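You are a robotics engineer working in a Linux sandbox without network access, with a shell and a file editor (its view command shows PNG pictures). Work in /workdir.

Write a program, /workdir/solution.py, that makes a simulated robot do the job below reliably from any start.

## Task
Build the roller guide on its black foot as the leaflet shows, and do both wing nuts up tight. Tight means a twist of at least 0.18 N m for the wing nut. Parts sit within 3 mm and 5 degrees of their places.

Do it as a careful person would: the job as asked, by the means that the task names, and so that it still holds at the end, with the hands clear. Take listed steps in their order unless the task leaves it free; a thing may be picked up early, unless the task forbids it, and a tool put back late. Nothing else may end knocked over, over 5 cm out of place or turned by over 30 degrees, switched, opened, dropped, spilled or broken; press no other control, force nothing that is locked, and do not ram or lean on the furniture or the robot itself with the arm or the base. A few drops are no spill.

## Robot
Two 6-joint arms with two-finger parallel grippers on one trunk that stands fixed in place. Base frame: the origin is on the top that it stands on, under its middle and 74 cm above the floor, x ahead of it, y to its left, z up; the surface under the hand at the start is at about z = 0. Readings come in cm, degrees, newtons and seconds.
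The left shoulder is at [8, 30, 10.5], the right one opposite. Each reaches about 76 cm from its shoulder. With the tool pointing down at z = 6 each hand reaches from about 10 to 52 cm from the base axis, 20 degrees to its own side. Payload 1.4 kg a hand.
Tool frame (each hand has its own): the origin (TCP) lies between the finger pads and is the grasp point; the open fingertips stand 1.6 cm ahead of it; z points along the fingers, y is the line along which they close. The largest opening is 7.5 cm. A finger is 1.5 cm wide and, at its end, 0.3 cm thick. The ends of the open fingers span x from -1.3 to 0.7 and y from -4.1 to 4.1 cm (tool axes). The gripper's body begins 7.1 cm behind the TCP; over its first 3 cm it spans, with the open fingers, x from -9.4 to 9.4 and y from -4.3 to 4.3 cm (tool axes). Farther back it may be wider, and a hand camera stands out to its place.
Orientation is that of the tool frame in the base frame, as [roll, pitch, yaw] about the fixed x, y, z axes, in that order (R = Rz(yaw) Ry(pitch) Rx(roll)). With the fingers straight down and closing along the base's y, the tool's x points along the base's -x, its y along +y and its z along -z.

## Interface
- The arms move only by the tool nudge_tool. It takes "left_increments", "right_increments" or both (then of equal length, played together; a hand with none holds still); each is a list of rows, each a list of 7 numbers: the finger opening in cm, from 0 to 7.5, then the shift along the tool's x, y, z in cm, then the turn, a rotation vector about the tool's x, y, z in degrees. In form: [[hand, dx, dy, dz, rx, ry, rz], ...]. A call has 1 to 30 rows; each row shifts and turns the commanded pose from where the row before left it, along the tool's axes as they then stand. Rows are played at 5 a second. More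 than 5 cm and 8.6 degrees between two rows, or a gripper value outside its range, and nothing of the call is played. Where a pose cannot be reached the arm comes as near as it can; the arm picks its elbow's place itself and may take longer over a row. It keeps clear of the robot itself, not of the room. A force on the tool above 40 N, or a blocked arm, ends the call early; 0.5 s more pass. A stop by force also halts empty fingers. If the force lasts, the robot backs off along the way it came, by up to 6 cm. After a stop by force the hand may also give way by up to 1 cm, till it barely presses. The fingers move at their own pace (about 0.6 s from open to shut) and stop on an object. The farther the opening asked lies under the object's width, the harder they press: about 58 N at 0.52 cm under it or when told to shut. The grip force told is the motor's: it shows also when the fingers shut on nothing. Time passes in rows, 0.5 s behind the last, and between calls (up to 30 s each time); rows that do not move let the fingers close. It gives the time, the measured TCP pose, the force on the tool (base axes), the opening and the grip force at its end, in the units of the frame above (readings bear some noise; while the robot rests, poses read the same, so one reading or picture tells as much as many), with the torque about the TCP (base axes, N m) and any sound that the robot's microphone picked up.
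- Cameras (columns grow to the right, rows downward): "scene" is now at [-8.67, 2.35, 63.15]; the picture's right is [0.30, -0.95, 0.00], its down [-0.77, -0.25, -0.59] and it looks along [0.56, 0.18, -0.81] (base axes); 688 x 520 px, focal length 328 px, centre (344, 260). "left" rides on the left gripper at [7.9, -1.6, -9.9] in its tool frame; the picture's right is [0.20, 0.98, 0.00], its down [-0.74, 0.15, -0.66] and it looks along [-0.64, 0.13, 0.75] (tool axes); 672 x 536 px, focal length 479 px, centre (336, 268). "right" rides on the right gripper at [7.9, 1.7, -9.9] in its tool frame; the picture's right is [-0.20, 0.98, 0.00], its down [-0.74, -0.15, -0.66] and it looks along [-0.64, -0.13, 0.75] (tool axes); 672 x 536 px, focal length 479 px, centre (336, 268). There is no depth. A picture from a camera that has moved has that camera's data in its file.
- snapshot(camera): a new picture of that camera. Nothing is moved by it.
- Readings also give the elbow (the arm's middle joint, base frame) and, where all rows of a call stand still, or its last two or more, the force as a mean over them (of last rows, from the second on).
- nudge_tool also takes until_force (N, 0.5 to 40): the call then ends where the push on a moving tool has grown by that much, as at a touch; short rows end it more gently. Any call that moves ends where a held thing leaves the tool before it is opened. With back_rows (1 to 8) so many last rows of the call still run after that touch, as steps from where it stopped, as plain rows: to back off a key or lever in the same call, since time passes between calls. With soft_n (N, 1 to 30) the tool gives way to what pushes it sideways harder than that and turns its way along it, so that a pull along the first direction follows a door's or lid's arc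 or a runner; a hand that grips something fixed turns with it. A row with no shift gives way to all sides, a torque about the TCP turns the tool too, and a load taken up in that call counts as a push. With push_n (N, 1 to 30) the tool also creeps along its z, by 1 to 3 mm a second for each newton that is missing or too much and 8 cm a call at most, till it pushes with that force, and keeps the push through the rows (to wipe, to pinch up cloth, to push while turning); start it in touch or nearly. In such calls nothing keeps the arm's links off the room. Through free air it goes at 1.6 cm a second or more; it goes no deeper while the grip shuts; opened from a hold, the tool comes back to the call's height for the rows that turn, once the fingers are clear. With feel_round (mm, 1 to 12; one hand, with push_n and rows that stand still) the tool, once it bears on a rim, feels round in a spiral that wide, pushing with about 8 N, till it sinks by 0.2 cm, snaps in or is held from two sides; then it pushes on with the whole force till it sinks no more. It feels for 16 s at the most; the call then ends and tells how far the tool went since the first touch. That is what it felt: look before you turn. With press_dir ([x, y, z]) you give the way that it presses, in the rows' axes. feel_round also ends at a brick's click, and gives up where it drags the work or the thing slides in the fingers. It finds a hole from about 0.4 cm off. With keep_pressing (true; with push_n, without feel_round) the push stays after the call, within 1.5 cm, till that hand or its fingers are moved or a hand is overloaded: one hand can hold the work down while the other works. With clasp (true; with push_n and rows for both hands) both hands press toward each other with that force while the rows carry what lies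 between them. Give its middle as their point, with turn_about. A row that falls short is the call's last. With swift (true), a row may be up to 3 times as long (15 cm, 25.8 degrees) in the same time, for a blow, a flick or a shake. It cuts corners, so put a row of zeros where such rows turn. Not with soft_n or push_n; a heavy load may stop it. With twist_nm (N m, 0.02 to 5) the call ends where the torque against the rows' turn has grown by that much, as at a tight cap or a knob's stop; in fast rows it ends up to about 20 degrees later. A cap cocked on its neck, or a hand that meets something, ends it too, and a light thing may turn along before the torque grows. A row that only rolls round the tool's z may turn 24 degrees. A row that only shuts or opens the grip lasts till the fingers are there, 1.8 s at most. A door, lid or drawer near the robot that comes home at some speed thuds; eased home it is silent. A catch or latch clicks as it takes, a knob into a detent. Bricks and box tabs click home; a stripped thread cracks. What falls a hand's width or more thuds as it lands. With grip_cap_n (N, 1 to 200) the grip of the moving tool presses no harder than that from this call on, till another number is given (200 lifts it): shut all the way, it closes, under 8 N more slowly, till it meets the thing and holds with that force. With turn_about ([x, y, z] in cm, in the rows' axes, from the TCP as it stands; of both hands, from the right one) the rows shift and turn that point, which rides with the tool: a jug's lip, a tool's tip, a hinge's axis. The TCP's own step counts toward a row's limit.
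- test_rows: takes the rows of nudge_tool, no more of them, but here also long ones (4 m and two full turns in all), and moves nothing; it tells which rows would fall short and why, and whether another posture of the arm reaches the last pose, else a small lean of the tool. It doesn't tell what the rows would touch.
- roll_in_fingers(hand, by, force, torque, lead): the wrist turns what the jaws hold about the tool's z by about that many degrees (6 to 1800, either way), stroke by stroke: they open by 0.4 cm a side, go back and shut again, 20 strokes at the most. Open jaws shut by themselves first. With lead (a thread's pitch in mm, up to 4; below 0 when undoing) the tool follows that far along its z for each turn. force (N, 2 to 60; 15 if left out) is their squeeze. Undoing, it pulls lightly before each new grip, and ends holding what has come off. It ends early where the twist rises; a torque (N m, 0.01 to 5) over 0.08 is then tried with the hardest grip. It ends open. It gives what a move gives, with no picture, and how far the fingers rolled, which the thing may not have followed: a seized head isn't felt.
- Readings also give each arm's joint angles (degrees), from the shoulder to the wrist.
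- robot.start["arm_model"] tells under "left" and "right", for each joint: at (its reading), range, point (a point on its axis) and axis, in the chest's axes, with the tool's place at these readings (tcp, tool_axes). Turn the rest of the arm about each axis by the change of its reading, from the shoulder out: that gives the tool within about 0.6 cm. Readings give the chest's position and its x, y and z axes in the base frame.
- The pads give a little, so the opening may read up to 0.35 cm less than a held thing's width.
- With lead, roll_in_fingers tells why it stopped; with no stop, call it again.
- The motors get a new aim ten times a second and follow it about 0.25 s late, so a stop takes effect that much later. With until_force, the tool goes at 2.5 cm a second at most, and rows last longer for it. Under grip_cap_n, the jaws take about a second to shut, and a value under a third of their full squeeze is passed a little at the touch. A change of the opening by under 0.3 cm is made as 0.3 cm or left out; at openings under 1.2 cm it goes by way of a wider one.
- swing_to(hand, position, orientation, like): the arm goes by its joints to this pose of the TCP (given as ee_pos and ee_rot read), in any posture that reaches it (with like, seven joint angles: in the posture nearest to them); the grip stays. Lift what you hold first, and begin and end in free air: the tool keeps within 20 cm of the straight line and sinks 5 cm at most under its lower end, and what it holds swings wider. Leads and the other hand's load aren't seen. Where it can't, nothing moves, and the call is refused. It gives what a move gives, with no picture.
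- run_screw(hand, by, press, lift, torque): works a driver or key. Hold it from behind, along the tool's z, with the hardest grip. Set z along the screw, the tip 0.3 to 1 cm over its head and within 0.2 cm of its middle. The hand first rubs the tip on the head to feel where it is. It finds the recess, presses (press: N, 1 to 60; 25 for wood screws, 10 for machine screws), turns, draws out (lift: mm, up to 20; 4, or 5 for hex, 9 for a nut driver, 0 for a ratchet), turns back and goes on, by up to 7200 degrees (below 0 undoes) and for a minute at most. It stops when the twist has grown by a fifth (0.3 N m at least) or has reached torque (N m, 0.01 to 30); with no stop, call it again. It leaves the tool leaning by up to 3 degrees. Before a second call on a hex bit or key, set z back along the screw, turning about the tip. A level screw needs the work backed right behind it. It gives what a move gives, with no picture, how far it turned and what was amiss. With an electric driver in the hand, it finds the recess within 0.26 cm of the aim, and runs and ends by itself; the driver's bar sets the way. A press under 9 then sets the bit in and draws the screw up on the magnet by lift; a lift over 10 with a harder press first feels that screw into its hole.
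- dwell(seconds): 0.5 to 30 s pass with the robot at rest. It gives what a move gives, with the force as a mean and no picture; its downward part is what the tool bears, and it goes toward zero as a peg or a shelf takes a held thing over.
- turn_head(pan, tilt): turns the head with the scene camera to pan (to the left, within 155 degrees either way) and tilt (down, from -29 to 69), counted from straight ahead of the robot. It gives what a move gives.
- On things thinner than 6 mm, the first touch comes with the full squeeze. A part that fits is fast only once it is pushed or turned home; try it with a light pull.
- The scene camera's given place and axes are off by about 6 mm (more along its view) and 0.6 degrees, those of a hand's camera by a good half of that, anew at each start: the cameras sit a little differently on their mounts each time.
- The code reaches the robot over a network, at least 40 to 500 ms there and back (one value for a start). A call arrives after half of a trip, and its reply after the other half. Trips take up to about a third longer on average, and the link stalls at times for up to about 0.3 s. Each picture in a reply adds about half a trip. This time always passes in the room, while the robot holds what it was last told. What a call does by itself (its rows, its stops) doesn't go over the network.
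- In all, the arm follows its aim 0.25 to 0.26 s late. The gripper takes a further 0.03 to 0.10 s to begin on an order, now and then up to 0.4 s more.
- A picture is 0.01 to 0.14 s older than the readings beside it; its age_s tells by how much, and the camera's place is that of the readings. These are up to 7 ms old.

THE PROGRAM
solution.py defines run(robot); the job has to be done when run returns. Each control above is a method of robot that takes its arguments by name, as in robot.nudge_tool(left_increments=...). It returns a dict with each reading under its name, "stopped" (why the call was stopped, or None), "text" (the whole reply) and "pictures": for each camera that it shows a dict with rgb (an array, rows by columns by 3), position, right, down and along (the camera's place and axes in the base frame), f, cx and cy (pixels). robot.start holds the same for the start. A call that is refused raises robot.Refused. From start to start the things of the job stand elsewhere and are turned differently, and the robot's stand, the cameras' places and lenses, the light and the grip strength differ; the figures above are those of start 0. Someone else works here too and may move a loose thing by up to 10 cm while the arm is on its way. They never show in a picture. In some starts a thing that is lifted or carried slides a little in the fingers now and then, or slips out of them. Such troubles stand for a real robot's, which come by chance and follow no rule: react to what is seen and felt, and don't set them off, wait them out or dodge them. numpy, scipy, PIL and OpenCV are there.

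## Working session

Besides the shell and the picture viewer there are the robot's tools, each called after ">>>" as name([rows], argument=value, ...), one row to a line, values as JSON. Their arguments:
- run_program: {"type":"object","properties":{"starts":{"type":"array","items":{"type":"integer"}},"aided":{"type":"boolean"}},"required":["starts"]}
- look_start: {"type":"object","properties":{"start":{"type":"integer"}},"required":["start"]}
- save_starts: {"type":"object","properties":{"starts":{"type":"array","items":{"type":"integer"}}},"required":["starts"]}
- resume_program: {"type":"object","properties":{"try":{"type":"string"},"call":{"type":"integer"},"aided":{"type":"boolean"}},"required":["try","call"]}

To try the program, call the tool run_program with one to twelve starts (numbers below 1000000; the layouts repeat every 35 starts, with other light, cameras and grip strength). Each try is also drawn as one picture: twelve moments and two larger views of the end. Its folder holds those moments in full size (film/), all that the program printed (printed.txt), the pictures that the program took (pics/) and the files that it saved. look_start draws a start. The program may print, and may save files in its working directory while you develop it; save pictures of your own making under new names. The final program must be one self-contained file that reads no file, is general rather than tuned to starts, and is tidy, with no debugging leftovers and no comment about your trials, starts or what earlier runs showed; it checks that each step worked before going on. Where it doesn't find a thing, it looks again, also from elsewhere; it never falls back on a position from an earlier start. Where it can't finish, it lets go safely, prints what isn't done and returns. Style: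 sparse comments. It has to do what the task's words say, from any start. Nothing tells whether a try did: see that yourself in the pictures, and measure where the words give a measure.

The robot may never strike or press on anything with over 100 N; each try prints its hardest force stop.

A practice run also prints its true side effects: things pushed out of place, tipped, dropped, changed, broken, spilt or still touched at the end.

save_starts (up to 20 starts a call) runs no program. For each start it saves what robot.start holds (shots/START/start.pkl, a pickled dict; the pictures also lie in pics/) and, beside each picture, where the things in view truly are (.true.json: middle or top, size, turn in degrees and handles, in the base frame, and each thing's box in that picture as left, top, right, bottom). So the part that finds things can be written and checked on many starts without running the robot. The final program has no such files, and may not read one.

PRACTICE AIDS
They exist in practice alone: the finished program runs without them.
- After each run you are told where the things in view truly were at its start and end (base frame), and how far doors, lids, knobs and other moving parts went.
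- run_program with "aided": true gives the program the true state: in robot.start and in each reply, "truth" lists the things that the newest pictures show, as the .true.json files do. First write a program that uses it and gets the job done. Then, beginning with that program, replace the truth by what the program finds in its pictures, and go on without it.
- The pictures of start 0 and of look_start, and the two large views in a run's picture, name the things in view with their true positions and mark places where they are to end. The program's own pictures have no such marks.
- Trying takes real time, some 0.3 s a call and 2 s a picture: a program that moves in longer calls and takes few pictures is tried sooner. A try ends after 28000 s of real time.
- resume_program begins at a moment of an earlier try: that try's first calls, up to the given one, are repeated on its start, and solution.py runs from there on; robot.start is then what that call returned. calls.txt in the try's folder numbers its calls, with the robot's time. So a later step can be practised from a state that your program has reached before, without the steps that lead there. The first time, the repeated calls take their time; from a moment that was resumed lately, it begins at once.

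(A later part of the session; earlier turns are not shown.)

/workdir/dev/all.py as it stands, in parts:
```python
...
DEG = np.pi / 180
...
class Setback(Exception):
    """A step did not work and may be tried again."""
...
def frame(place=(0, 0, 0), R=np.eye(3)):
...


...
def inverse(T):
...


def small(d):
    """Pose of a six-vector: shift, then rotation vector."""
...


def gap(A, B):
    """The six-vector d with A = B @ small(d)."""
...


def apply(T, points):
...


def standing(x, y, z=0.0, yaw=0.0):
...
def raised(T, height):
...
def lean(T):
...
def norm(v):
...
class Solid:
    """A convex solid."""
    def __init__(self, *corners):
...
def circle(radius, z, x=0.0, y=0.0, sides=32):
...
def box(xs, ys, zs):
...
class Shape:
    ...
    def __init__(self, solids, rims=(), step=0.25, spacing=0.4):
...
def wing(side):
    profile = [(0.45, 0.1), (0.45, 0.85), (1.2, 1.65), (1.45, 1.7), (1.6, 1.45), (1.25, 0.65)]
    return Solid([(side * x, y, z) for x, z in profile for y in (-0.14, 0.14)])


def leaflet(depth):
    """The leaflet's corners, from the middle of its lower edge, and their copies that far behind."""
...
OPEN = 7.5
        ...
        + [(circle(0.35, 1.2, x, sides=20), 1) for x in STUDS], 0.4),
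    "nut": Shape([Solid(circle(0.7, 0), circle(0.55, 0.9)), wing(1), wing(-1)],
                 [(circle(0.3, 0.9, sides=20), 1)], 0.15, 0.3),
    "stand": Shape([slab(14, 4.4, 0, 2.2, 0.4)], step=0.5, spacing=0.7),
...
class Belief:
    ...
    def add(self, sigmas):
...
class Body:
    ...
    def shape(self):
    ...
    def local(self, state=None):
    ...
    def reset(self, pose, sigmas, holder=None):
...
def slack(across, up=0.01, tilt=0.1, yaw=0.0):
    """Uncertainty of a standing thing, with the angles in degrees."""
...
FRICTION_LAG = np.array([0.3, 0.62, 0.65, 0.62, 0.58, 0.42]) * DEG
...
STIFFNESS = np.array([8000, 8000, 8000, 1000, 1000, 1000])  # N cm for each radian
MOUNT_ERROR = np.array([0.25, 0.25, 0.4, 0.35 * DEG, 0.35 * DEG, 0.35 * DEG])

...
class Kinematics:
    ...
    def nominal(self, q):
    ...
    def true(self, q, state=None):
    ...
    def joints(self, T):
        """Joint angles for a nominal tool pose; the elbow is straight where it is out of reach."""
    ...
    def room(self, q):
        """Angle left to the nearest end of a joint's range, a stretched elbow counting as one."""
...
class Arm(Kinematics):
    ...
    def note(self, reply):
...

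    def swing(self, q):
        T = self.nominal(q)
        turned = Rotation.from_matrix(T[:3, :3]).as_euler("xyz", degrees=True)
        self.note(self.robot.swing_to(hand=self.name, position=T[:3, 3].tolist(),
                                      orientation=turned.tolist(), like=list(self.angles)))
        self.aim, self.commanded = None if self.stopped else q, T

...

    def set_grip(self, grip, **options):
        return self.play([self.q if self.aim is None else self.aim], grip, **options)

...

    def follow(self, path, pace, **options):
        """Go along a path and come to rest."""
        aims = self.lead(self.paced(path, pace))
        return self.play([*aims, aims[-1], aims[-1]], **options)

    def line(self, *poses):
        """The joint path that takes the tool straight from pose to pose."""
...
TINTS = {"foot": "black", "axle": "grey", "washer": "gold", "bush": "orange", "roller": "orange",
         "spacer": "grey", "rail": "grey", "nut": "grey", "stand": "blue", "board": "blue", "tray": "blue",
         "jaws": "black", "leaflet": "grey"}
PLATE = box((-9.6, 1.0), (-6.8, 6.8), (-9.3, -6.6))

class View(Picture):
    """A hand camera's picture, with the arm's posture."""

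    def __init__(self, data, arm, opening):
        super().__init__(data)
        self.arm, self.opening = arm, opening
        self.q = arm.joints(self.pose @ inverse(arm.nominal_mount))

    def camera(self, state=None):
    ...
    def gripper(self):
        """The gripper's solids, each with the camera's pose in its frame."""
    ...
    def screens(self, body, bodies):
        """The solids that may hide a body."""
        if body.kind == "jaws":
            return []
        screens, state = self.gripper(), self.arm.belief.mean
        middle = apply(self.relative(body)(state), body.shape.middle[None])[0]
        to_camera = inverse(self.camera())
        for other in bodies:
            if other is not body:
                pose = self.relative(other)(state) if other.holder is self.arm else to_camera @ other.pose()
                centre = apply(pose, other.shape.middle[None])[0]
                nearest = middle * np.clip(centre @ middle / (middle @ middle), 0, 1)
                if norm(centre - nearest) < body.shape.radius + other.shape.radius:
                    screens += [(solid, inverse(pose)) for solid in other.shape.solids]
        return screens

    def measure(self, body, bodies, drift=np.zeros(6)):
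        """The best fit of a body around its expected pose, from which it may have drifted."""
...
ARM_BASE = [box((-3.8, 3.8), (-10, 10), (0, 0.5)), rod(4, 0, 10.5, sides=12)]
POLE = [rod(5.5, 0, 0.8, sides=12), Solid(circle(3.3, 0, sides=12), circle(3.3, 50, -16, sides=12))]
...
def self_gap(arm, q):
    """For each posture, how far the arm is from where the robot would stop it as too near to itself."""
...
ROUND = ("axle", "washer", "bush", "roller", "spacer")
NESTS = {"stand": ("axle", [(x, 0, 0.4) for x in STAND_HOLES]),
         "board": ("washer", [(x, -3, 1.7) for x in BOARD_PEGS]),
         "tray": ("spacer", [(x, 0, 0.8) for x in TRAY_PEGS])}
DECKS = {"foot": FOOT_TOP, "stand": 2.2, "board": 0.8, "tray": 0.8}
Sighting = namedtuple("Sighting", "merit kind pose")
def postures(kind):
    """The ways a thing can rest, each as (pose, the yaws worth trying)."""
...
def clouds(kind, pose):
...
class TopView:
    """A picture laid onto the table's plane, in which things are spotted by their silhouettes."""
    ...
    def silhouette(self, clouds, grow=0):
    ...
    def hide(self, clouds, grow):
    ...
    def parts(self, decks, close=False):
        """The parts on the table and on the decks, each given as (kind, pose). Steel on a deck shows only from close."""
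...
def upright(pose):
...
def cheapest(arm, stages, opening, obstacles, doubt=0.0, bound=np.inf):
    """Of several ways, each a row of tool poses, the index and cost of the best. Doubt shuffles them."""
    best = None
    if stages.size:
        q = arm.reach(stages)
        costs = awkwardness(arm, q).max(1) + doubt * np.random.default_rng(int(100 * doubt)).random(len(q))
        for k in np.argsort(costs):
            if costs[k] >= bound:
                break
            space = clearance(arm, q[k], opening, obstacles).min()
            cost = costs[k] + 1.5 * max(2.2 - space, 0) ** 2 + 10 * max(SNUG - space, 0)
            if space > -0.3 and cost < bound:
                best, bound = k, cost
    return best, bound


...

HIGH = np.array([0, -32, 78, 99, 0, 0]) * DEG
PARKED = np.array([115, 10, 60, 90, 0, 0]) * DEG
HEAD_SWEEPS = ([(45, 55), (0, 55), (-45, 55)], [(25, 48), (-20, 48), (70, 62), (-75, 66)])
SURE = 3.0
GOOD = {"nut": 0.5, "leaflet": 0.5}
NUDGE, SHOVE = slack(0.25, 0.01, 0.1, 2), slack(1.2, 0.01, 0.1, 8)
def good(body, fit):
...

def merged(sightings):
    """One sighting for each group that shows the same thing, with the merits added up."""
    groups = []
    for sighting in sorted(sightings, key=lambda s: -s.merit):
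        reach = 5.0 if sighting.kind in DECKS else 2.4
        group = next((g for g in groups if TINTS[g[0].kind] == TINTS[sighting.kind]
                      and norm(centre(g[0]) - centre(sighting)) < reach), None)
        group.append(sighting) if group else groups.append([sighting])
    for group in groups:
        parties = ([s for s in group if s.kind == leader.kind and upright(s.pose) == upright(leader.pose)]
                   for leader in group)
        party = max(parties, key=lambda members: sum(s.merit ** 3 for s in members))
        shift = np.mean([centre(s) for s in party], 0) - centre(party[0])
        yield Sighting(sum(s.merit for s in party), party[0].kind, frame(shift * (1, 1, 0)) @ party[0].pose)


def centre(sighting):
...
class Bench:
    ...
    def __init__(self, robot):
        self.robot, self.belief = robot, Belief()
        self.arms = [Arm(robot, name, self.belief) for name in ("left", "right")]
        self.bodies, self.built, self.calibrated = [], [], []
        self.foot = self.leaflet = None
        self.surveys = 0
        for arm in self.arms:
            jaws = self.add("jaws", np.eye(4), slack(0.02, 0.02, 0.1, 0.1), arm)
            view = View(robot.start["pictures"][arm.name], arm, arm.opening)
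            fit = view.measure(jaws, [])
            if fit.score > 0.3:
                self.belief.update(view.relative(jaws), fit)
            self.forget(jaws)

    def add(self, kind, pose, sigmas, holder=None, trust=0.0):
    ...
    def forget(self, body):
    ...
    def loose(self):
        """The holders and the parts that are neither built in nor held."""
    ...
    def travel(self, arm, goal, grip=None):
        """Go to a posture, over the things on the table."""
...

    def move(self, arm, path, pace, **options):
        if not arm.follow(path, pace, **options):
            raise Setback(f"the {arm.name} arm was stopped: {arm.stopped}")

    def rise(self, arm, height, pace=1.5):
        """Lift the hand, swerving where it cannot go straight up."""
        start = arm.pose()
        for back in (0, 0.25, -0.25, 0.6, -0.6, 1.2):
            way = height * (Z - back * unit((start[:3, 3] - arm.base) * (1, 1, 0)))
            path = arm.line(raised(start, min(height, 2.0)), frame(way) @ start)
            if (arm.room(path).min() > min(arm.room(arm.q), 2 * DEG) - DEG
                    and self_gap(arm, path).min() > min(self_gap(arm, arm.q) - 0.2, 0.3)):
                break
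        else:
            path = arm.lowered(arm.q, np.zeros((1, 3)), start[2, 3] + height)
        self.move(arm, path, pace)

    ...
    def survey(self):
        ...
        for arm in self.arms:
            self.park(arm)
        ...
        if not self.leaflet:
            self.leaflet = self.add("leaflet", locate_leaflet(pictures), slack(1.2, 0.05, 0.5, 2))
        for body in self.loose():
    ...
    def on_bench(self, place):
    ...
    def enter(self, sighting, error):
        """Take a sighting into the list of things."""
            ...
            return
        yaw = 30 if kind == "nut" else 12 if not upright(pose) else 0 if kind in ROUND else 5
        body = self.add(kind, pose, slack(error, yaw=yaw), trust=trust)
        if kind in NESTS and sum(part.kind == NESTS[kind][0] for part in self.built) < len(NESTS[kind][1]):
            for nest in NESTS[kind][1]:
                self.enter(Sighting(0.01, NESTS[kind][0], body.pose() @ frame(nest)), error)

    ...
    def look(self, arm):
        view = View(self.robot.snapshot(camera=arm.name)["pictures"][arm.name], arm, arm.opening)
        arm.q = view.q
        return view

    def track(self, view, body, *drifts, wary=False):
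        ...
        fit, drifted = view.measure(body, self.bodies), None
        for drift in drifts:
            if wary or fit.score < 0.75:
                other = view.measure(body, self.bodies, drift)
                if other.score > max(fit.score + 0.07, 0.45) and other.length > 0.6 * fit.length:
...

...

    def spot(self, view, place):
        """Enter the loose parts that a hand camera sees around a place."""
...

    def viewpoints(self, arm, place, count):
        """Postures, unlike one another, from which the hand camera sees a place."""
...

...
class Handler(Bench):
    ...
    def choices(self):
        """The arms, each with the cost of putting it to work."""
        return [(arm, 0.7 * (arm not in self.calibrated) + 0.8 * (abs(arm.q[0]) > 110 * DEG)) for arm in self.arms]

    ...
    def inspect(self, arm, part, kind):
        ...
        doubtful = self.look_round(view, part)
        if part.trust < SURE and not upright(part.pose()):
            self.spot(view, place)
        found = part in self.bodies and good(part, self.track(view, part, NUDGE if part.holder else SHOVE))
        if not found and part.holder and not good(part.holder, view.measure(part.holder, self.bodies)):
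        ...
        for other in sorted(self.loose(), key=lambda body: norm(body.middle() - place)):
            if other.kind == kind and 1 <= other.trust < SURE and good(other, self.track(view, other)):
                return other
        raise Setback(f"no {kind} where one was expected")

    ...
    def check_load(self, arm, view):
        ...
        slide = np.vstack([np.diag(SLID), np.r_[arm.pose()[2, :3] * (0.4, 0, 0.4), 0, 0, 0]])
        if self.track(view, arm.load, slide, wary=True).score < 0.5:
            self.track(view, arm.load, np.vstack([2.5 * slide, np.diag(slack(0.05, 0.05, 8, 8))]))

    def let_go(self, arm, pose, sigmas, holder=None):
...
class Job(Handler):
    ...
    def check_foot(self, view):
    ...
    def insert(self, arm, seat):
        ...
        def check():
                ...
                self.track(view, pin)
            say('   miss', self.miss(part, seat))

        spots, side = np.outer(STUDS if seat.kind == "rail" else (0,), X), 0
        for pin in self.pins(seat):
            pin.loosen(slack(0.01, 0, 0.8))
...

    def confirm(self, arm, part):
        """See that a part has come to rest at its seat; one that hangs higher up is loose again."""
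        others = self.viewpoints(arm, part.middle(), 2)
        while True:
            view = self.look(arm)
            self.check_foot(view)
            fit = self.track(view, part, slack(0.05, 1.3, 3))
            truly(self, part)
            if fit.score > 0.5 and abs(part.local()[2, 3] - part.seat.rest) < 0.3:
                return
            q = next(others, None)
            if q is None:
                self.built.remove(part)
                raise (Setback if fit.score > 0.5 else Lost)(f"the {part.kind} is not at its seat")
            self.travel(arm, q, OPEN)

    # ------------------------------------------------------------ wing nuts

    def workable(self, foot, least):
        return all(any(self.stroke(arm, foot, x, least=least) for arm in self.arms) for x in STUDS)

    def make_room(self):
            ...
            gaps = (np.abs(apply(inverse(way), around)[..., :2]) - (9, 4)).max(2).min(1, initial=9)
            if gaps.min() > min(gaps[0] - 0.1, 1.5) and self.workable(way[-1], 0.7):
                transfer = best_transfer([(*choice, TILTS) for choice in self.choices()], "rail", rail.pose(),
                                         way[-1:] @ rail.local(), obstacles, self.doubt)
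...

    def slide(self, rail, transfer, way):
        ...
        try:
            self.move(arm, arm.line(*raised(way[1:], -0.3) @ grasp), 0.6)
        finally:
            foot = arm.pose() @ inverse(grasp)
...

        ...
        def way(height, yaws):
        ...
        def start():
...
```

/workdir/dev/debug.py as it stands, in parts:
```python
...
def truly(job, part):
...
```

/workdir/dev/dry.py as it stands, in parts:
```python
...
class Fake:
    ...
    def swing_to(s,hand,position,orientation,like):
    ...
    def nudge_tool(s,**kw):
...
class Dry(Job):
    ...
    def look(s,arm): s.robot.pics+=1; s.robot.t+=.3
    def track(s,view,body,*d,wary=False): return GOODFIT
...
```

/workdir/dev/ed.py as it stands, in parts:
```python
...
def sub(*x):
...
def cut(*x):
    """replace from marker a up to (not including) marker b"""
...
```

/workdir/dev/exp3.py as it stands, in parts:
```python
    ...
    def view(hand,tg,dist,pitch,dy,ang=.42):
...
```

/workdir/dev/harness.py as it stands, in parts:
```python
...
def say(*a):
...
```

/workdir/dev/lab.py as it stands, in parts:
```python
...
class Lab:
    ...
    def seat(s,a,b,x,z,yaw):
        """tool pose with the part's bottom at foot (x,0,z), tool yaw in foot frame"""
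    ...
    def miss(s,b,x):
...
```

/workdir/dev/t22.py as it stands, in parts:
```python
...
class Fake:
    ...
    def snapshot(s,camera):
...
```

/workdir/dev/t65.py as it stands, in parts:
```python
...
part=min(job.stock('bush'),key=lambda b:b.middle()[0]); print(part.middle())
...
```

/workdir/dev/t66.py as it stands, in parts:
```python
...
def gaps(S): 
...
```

View /tmp/m.png

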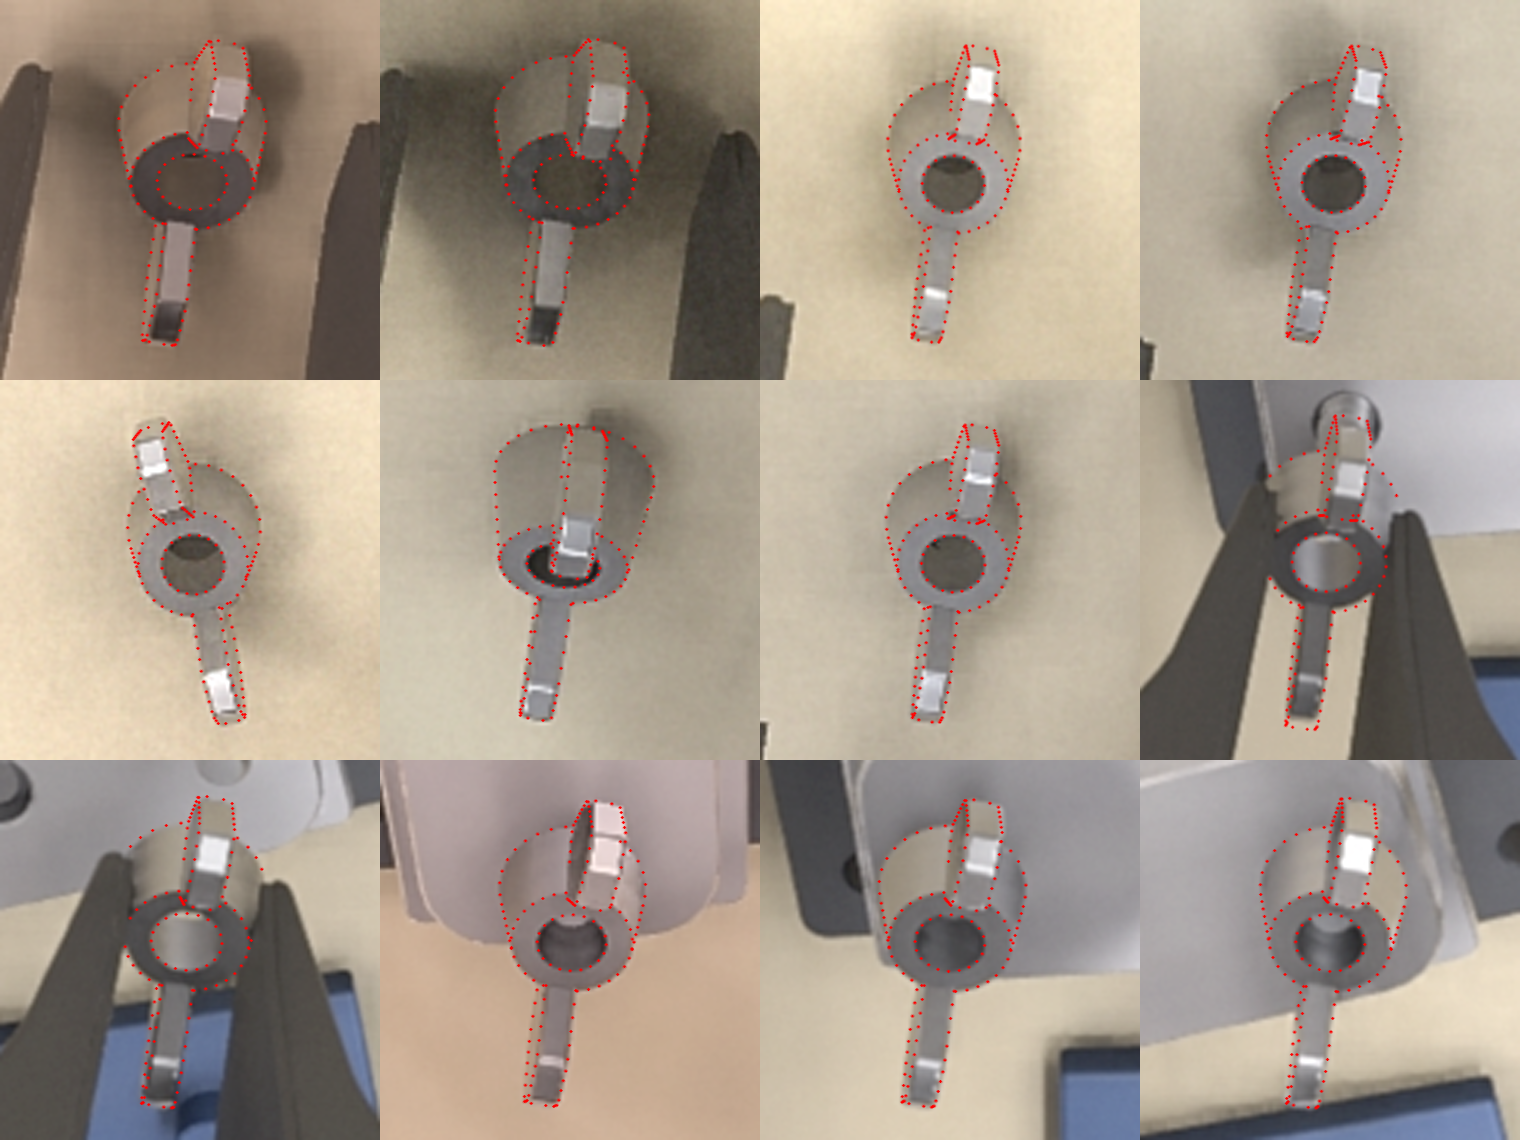

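```bash
cd /workdir; cat /tmp/ed.py; cat > /tmp/e1.py <<'E'
from ed import *
sub('''    profile = [(0.45, 0.1), (0.45, 0.85), (1.2, 1.65), (1.45, 1.7), (1.6, 1.45), (1.25, 0.65)]
    return Solid([(side * x, y, z) for x, z in profile for y in (-0.14, 0.14)])''',
'''    profile = [(0.7, 0.02), (0.48, 0.88), (0.91, 1.61), (1.36, 1.68), (1.6, 1.45), (1.41, 0.65)]
    return Solid([(side * x, y, z) for x, z in profile for y in (-0.15, 0.15)])''')
sub('''Solid(circle(0.7, 0), circle(0.55, 0.9)), wing(1), wing(-1)],
                 [(circle(0.3, 0.9, sides=20), 1)]''','''Solid(circle(0.72, 0), circle(0.58, 0.9)), wing(1), wing(-1)],
                 [(circle(0.33, 0.9, sides=20), 1)]''')
sub('''    def __init__(self, data, arm, opening):
        super().__init__(data)
        self.arm, self.opening = arm, opening
        self.q = arm.joints(self.pose @ inverse(arm.nominal_mount))
''','''    def __init__(self, reply, arm):
        super().__init__(reply["pictures"][arm.name])
        self.arm, self.q, self.opening = arm, arm.q, arm.opening
''')
sub('''View(robot.start["pictures"][arm.name], arm, arm.opening)''','View(robot.start, arm)')
sub('''        view = View(self.robot.snapshot(camera=arm.name)["pictures"][arm.name], arm, arm.opening)
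        arm.q = view.q
        return view
''','''        return View(self.robot.snapshot(camera=arm.name), arm)
''')
sub('''            if other is not body:
                pose =''','''            if other is not body and other.trust > GUESSED:
                pose =''')
sub('''PLATE = box(''','''GUESSED, SURE = 0.01, 3.0
PLATE = box(''')
sub('''SURE = 3.0
GOOD''','GOOD')
sub('Sighting(0.01, NESTS','Sighting(GUESSED, NESTS')
sub('''slack(1.2, 0.05, 0.5, 2))''','''slack(1.2, 0.05, 0.5, 2), trust=1)''')

cut('    def swing(self, q):','    def set_grip(','''    def regain(self):
        """Command the present pose by name, as a stop leaves the command unknown. False if that is refused."""
        self.aim, self.commanded = self.q, self.nominal(self.q)
        turned = Rotation.from_matrix(self.commanded[:3, :3]).as_euler("xyz", degrees=True)
        try:
            self.note(self.robot.swing_to(hand=self.name, position=self.commanded[:3, 3].tolist(),
                                          orientation=turned.tolist(), like=list(self.angles)))
        except self.robot.Refused:
            return False
        return not self.stopped

    def relax(self):
        """Command the present posture, so that the arm pushes on nothing."""
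        self.play([self.q])

    def rows(self, aims, commanded):
        """The rows that lead from a commanded pose through some postures, and the pose that they end at."""
        rows, units = [], np.repeat([1, DEG], 3)
        for pose in self.nominal(np.array(aims)):
            # The robot takes two decimals; what is rounded off goes into the next row.
            rows.append(np.r_[self.grip, gap(pose, commanded) / units].round(2))
            commanded = commanded @ small(rows[-1][1:] * units)
        return np.array(rows), commanded

    def play(self, aims, grip=None):
        """Play a row for each aim, and more where a step is too long. False if it was stopped."""
        known = self.aim is not None or self.regain()
        self.grip = self.grip if grip is None else grip
        steps = [self.aim]
        for aim in aims:
            step = gap(self.nominal(aim), self.nominal(steps[-1]))
            count = int(max(norm(step[:3]) / 4.6, norm(step[3:]) / (8.2 * DEG))) + 1
            steps += list(np.linspace(steps[-1], aim, count + 1)[1:])
        rows, self.commanded = self.rows(steps[1:], self.commanded)
        self.aim = None
        for chunk in np.array_split(rows, (len(rows) + 29) // 30):
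            self.note(self.robot.nudge_tool(**{self.name + "_increments": chunk.tolist()}))
            if self.stopped:
                return False
        self.aim = steps[-1] if known else None
        return True

    def parked(self):
        return abs(self.q[0]) > PARKED[0] - 5 * DEG

    def permits(self, start, end):
        """Whether the robot would let the arm go between two postures. A parked arm cannot tell and says yes."""
        if self.parked() or self.aim is None:
            return True
        ends = [np.r_[q[0], HIGH[1:]] for q in (self.q, start)]
        path = np.vstack([(self.q + ends[0]) / 2, np.linspace(*ends, 4), (ends[1] + start) / 2,
                          np.linspace(start, end, 7) + FRICTION_LAG * np.tanh((end - start) / DEG)])
        reply = self.robot.test_rows(**{self.name + "_increments": self.rows(path, self.commanded)[0].tolist()})
        say('   ask', reply["text"][:60])
        return "fall short" not in reply["text"]

''')
sub('''    def set_grip(self, grip, **options):
        return self.play([self.q if self.aim is None else self.aim], grip, **options)''','''    def set_grip(self, grip):
        return self.play([self.q if self.aim is None else self.aim], grip)''')
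sub('''    def follow(self, path, pace, **options):''','''    def follow(self, path, pace, grip=None):''')
sub('''aims[-1], aims[-1]], **options)''','''aims[-1], aims[-1]], grip)''')
sub('''    def move(self, arm, path, pace, **options):
        if not arm.follow(path, pace, **options):''','''    def move(self, arm, path, pace, grip=None):
        if not arm.follow(path, pace, grip):''')
sub('''HIGH = np.array([0, -32, 78, 99, 0, 0]) * DEG
PARKED = np.array([115, 10, 60, 90, 0, 0]) * DEG
''','')
sub('''MOUNT_ERROR = np''','''HIGH = np.array([0, -32, 78, 99, 0, 0]) * DEG
PARKED = np.array([115, 10, 60, 90, 0, 0]) * DEG
MOUNT_ERROR = np''')
sub('0.8 * (abs(arm.q[0]) > 110 * DEG))','0.8 * arm.parked())')
sub('''            if space > -0.3 and cost < bound:
''','''            if space > -0.5 and cost < bound and (self_gap(arm, q[k]).min() > 1.5 or arm.permits(q[k, -1], q[k, 0])):
''')
sub('''    """Of several ways, each a row of tool poses, the index and cost of the best. Doubt shuffles them."""''',
'''    """Of several ways, each a row of tool poses from low to high, the index and cost of the best.

    Doubt shuffles them.
    """''')
sub('''            if (arm.room(path).min() > min(arm.room(arm.q), 2 * DEG) - DEG
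''','''            if (arm.room(path).min() > min(arm.room(arm.q), 2 * DEG) - DEG and path[:, 2].min() > 30 * DEG
''')
E
cd /tmp && python e1.py; grep -n "\.swing(\|\.relax()" /workdir/dev/src/*.py
```

```text
import glob
def path(a):
    hits=[p for p in sorted(glob.glob('/workdir/dev/src/*.py')) for _ in range(open(p).read().count(a))]
    assert len(hits)==1,(hits,a[:200]); return hits[0]
def sub(*x):
    a,b=x[-2:]; p=path(a);s=open(p).read();open(p,'w').write(s.replace(a,b))
def cut(*x):
    """replace from marker a up to (not including) marker b"""
    a,b,new=x[-3:]; p=path(a);s=open(p).read();i=s.index(a);j=s.index(b,i+1) if b else len(s);open(p,'w').write(s[:i]+new+s[j:])
/workdir/dev/src/k_job.py:20:                arm.relax()
/workdir/dev/src/k_job.py:590:        arm.relax()
```

```bash
cd /workdir; cat > /tmp/e2.py <<'E'
from ed import *
sub('if space > -0.5 and cost','if space > -0.3 and cost')
cut('    def spot(self, view, place):','    def viewpoints(','''    def sightings(self, view, place):
        """The loose parts that a hand camera sees around a place."""
        top = TopView(view, view.camera(), place[:2] - 17, place[:2] + 17, view.gripper())
        decks = [(body.kind, body.pose()) for body in self.bodies if body.kind in DECKS]
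        top.hide([apply(self.leaflet.pose(), np.array(leaflet(18)))], 1.0)
        top.hide([solid.corners + arm.base * (1, 1, 0) for arm in self.arms for solid in ARM_BASE] + [POLE[0].corners], 1.0)
        top.hide([cloud for body in self.built for cloud in clouds(body.kind, body.pose())], 0.3)
        return [s for s in top.parts(decks, close=True) if self.on_bench(centre(s))]

    def spot(self, view, place):
        """Enter the parts around a place, in exchange for those that were only vaguely known."""
        for sighting in self.sightings(view, place):
            twins = [body for body in self.loose() if TINTS[body.kind] == TINTS[sighting.kind]
                     and norm(body.middle() - centre(sighting)) < 2.8]
            if all(twin.trust < SURE for twin in twins):
                for twin in twins:
                    self.forget(twin)
                say('spotted', sighting.kind, centre(sighting), sighting.merit)
                self.enter(sighting._replace(merit=1 + sighting.merit), 0.7)

    def reconsider(self, view, part):
        """A part may stand otherwise than was thought, or on another level; keep what fits the picture best."""
        def rating(fit):
            return fit.score * min(1, fit.length / 120)

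        best, place, eye = rating(view.measure(part, self.bodies, SHOVE)), part.middle(), view.camera()[:3, 3]
        if best > 0.88:
            return
        levels = {0} | {DECKS[body.kind] for body in self.bodies if body.kind in DECKS
                        and norm(apply(body.pose(), body.shape.skin) - place).min() < 4}
        poses = [part.pose()] + [standing(*place[:2])] * (not upright(part.pose()) and part.kind != "axle")
        poses += [s.pose for s in self.sightings(view, place) if s.kind == part.kind and norm(centre(s) - place) < 3.5]
        others = [body for body in self.bodies if body is not part]
        for pose, level in itertools.product(poses, levels):
            middle = apply(pose, part.shape.middle[None])[0]
            rise = level - apply(pose, part.shape.corners)[:, 2].min()
            pose = frame((eye - middle) * rise / (eye - middle)[2]) @ pose
            rival = self.add(part.kind, pose, vague(part.kind, pose, 0.6))
            fit = view.measure(rival, others)
            self.forget(rival)
            say('   rival', level, upright(pose), '%.2f against %.2f' % (rating(fit), best))
            if rating(fit) > max(best + 0.04, 0.6):
                best = rating(fit)
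                part.reset(pose, vague(part.kind, pose, 0.6))

''')
sub('''        yaw = 30 if kind == "nut" else 12 if not upright(pose) else 0 if kind in ROUND else 5
        body = self.add(kind, pose, slack(error, yaw=yaw), trust=trust)
''','''        body = self.add(kind, pose, vague(kind, pose, error), trust=trust)
''')
sub('''def merged(sightings):''','''def vague(kind, pose, error):
    """The uncertainty of a thing that is known by its silhouette."""
    return slack(error, yaw=30 if kind == "nut" else 12 if not upright(pose) else 0 if kind in ROUND else 5)


def merged(sightings):''')
sub('''        if part.trust < SURE and not upright(part.pose()):
            self.spot(view, place)
        found = part in self.bodies and good(''','''        if not part.holder:
            self.reconsider(view, part)
        found = good(''')
sub('''            if other.kind == kind and 1 <= other.trust < SURE and good(other, self.track(view, other)):
                return other
''','''            if other.kind == kind and 1 <= other.trust < SURE:
                if not other.holder:
                    self.reconsider(view, other)
                if good(other, self.track(view, other)):
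                    return other
''')
sub('''        if self.track(view, arm.load, slide, wary=True).score < 0.5:
            self.track(view, arm.load, np.vstack([2.5 * slide, np.diag(slack(0.05, 0.05, 8, 8))]))
''','''        self.track(view, arm.load, slide, np.vstack([2.5 * slide, np.diag(slack(0.4, 0.4, 8, 8) * (1, 0.1, 1, 1, 1, 1))]), wary=True)
''')
sub('''        for drift in drifts:
            if wary or fit.score < 0.75:
''','''        for drift in drifts:
            if fit.score < 0.78 or (wary and drift is drifts[0]):
''')
cut('    def confirm(self, arm, part):','    # ------------------------------------------------------------ wing nuts','''    def confirm(self, arm, part):
        """See that a part has come to rest at its seat, if need be from several sides. If not, it is loose again."""
        scores, others = [], self.viewpoints(arm, part.middle(), 3)
        while True:
            view = self.look(arm)
            self.check_foot(view)
            fit = self.track(view, part, slack(0.05, 1.3, 3), slack(0.8, 0.05, 1))
            scores += [fit.score] * (fit.length > 30)
            truly(self, part)
            off = part.local()[:3, 3] - (part.seat.x, 0, part.seat.rest)
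            seated = norm(off[:2]) < 0.4 and abs(off[2]) < 0.3
            q = None if fit.score > 0.68 and seated else next(others, None)
            if q is None:
                break
            self.travel(arm, q, OPEN)
        seen = scores and max(np.mean(scores) + 0.15, scores[-1]) > 0.68
        if not (seen and seated):
            self.built.remove(part)
            raise (Setback if seen else Lost)(f"the {part.kind} is not at its seat")

''')
sub('''            say('   miss', self.miss(part, seat))
''','''            say('   miss', self.miss(part, seat))
            if lean(part.pose()) > 14 * DEG:
                raise Setback(f"the {part.kind} has turned in the fingers")
''')
sub('''            if gaps.min() > min(gaps[0] - 0.1, 1.5) and self.workable(way[-1], 0.7):
''','''            if gaps.min() > min(gaps[0] - 0.1, 1.5) and all(
                    self.workable(frame(1.2 * miss) @ way[-1], 0.45) for miss in (X, -X, Y, -Y)):
''')
sub('''            self.move(arm, arm.line(*raised(way[1:], -0.3) @ grasp), 0.6)
''','''            path = arm.line(*raised(way[1:], -0.2) @ grasp)
            self.move(arm, path, 0.6)
            for _ in range(3):
                if arm.aim is not None and norm(gap(arm.pose(), arm.true(path[-1]))[:3]) > 0.5:
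                    arm.play(arm.aim + np.outer((0.25, 0.5, 0.75, 1, 1, 1), path[-1] - arm.q))
                    say('   dragged', gap(arm.pose(), arm.true(path[-1]))[:3], arm.force)
''')
E
cd /tmp && python e2.py; cd /workdir; cat dev/dry.py
```

```text
"""dry run: ideal perception, kinematic robot with friction play"""
import sys; sys.path.insert(0,'dev')
import lib
from t18 import *
import types, traceback
OUT=[]
def _say(*a): OUT.append(' '.join('%.2f'%x if isinstance(x,float) else str(x) for x in a))
lib.say=_say; lib.truly=lambda *a:None
class Fake:
    class Refused(Exception):pass
    def __init__(s,st):
        s.start=st; s.k={h:Kinematics(st,h,Belief()) for h in('left','right')}
        s.C={h:k.read_pose(st) for h,k in s.k.items()}; s.q={h:k.joints(s.C[h]) for h,k in s.k.items()}
        s.w={'left':7.5,'right':7.5}; s.t=0; s.n=0; s.pics=0; s.target=0; s.twist=0
    def reply(s,short=False):
        s.n+=1; r={'stopped':None}
        if short: r['hand out of reach']=1
        for h,k in s.k.items():
            T=k.nominal(s.q[h]); r.update({h+'_ee_pos':T[:3,3],h+'_ee_rot':Rotation.from_matrix(T[:3,:3]).as_euler('xyz',degrees=True),h+'_width':s.w[h],h+'_contact_force':[0,0,0],h+'_wrist_torque':[0,0,s.twist],h+'_joint angles':[0]*7})
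        return r
    def swing_to(s,hand,position,orientation,like):
        s.C[hand]=frame(position,Rotation.from_euler('xyz',orientation,degrees=True).as_matrix()); s.q[hand]=s.k[hand].joints(s.C[hand]); s.t+=1; return s.reply()
    def nudge_tool(s,**kw):
        short=False
        for h,k in s.k.items():
            for r in kw.get(h+'_increments',[]):
                assert norm(np.array(r[1:4]))<=5 and norm(np.array(r[4:]))<=8.6 and 0<=r[0]<=7.5,r
                s.C[h]=s.C[h]@small(np.array(r[1:])*np.repeat([1,DEG],3)); a=k.joints(s.C[h]); s.t+=.2
                over=np.maximum(a-k.high,k.low-a)
                if over.max()>3*DEG or norm(gap(k.nominal(a),s.C[h])[:3])>1: short=True; _say('SHORT',(over/DEG).round(),norm(gap(k.nominal(a),s.C[h])[:3]))
                if self_gap(k,a)+k.shyness<0: short=True; _say('SHORT guard',self_gap(k,a)+k.shyness)
                s.q[h]=s.q[h].clip(a-FRICTION_LAG,a+FRICTION_LAG).clip(k.low,k.high); s.w[h]=r[0] or s.target
        s.t+=.8; return s.reply(short)
GOODFIT=types.SimpleNamespace(score=.9,share=1,length=300)
class Dry(Job):
    def survey(s):
        for a in s.arms: s.park(a)
        if s.foot: return
        s.leaflet=s.add('leaflet',s.L,slack(.1))
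        for k,P in s.T:
            if k=='foot': s.enter(Sighting(3,k,P),.1)
            else: s.add(k,P,slack(.1),trust=3)
    def spot(s,*a): pass
    def look(s,arm): s.robot.pics+=1; s.robot.t+=.3
    def track(s,view,body,*d,wary=False): return GOODFIT
    def clasp(s,part,tr): s.robot.target=tr.width-.1; return Job.clasp(s,part,tr)
    def half_turn(s,arm,nut,stroke):
        s.robot.target=1.25; s.robot.twist=.6*(nut.turned>11.5*np.pi); return Job.half_turn(s,arm,nut,stroke)
def holders(s):
    out=[]
    for t in truth(s):
        if t['name']=='thrust washer' and 'b' not in out: pass
    return out
if __name__=='__main__':
  for s in (map(int,sys.argv[1:]) if sys.argv[1:] else range(35)):
    OUT.clear(); st=start(s); r=Fake(st); t=time.time(); j=Dry(r); j.T=layout(s); j.L=find_leaflet(Picture(st['pictures']['scene']))[1]
    n={k:sum(x.kind==k for x in SEATS)-sum(x[0]==k for x in j.T) for k in GRIPS}
    res='done'; rng=np.random.default_rng(s)
    for k,v in n.items():
        for _ in range(v if k!='axle' else 0):
            while True:
                p=np.r_[rng.uniform(12,50),rng.uniform(-25,45),0]
                if min(norm(apply(P,SHAPES[q].skin)-p).min() for q,P in j.T)>3+SHAPES[k].radius and apply(inverse(j.L),p[None])[0,0]<-6 and min(norm(p-a.base) for a in j.arms)>18: break
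            j.T.append((k,standing(*p,rng.uniform(0,3))))
    if n['axle']:
        j.T=[e for e in j.T if e[0]!='axle']+[('axle',standing(40+4.5*i,-30,.4)) for i in range(3)]
    import os
    for k in os.environ.get('LIE','').split():
        i=[i for i,e in enumerate(j.T) if e[0]==k][0]; del j.T[i]
        while True:
            p=np.r_[rng.uniform(8,60),rng.uniform(-25,50),0]
            if min(norm(apply(P,SHAPES[q].skin)-p).min() for q,P in j.T)>.5+SHAPES[k].radius and apply(inverse(j.L),p[None])[0,0]<-6 and min(norm(p-a.base) for a in j.arms)>16 and norm(p)>14: break
        j.T.append((k,standing(*p,rng.uniform(0,6.3))@postures(k)[-1][0]))
    try: j.build(); j.stand_clear()
    except Setback as e: res='FAIL %s'%e
    except Exception: res=traceback.format_exc()[-700:]
    open('/tmp/dry%d.txt'%s,'w').write('\n'.join(OUT))
    ev=[o[:60] for o in OUT if o.startswith(('SETB','slide','route','SHORT'))]
    print(s,res,'%.0fs sim %.0f calls %d pics %d relays %d'%(time.time()-t,r.t,r.n,r.pics,sum(o.startswith('set down') for o in OUT)),*list(dict.fromkeys(ev))[:4],sep=' | ',flush=True)
```

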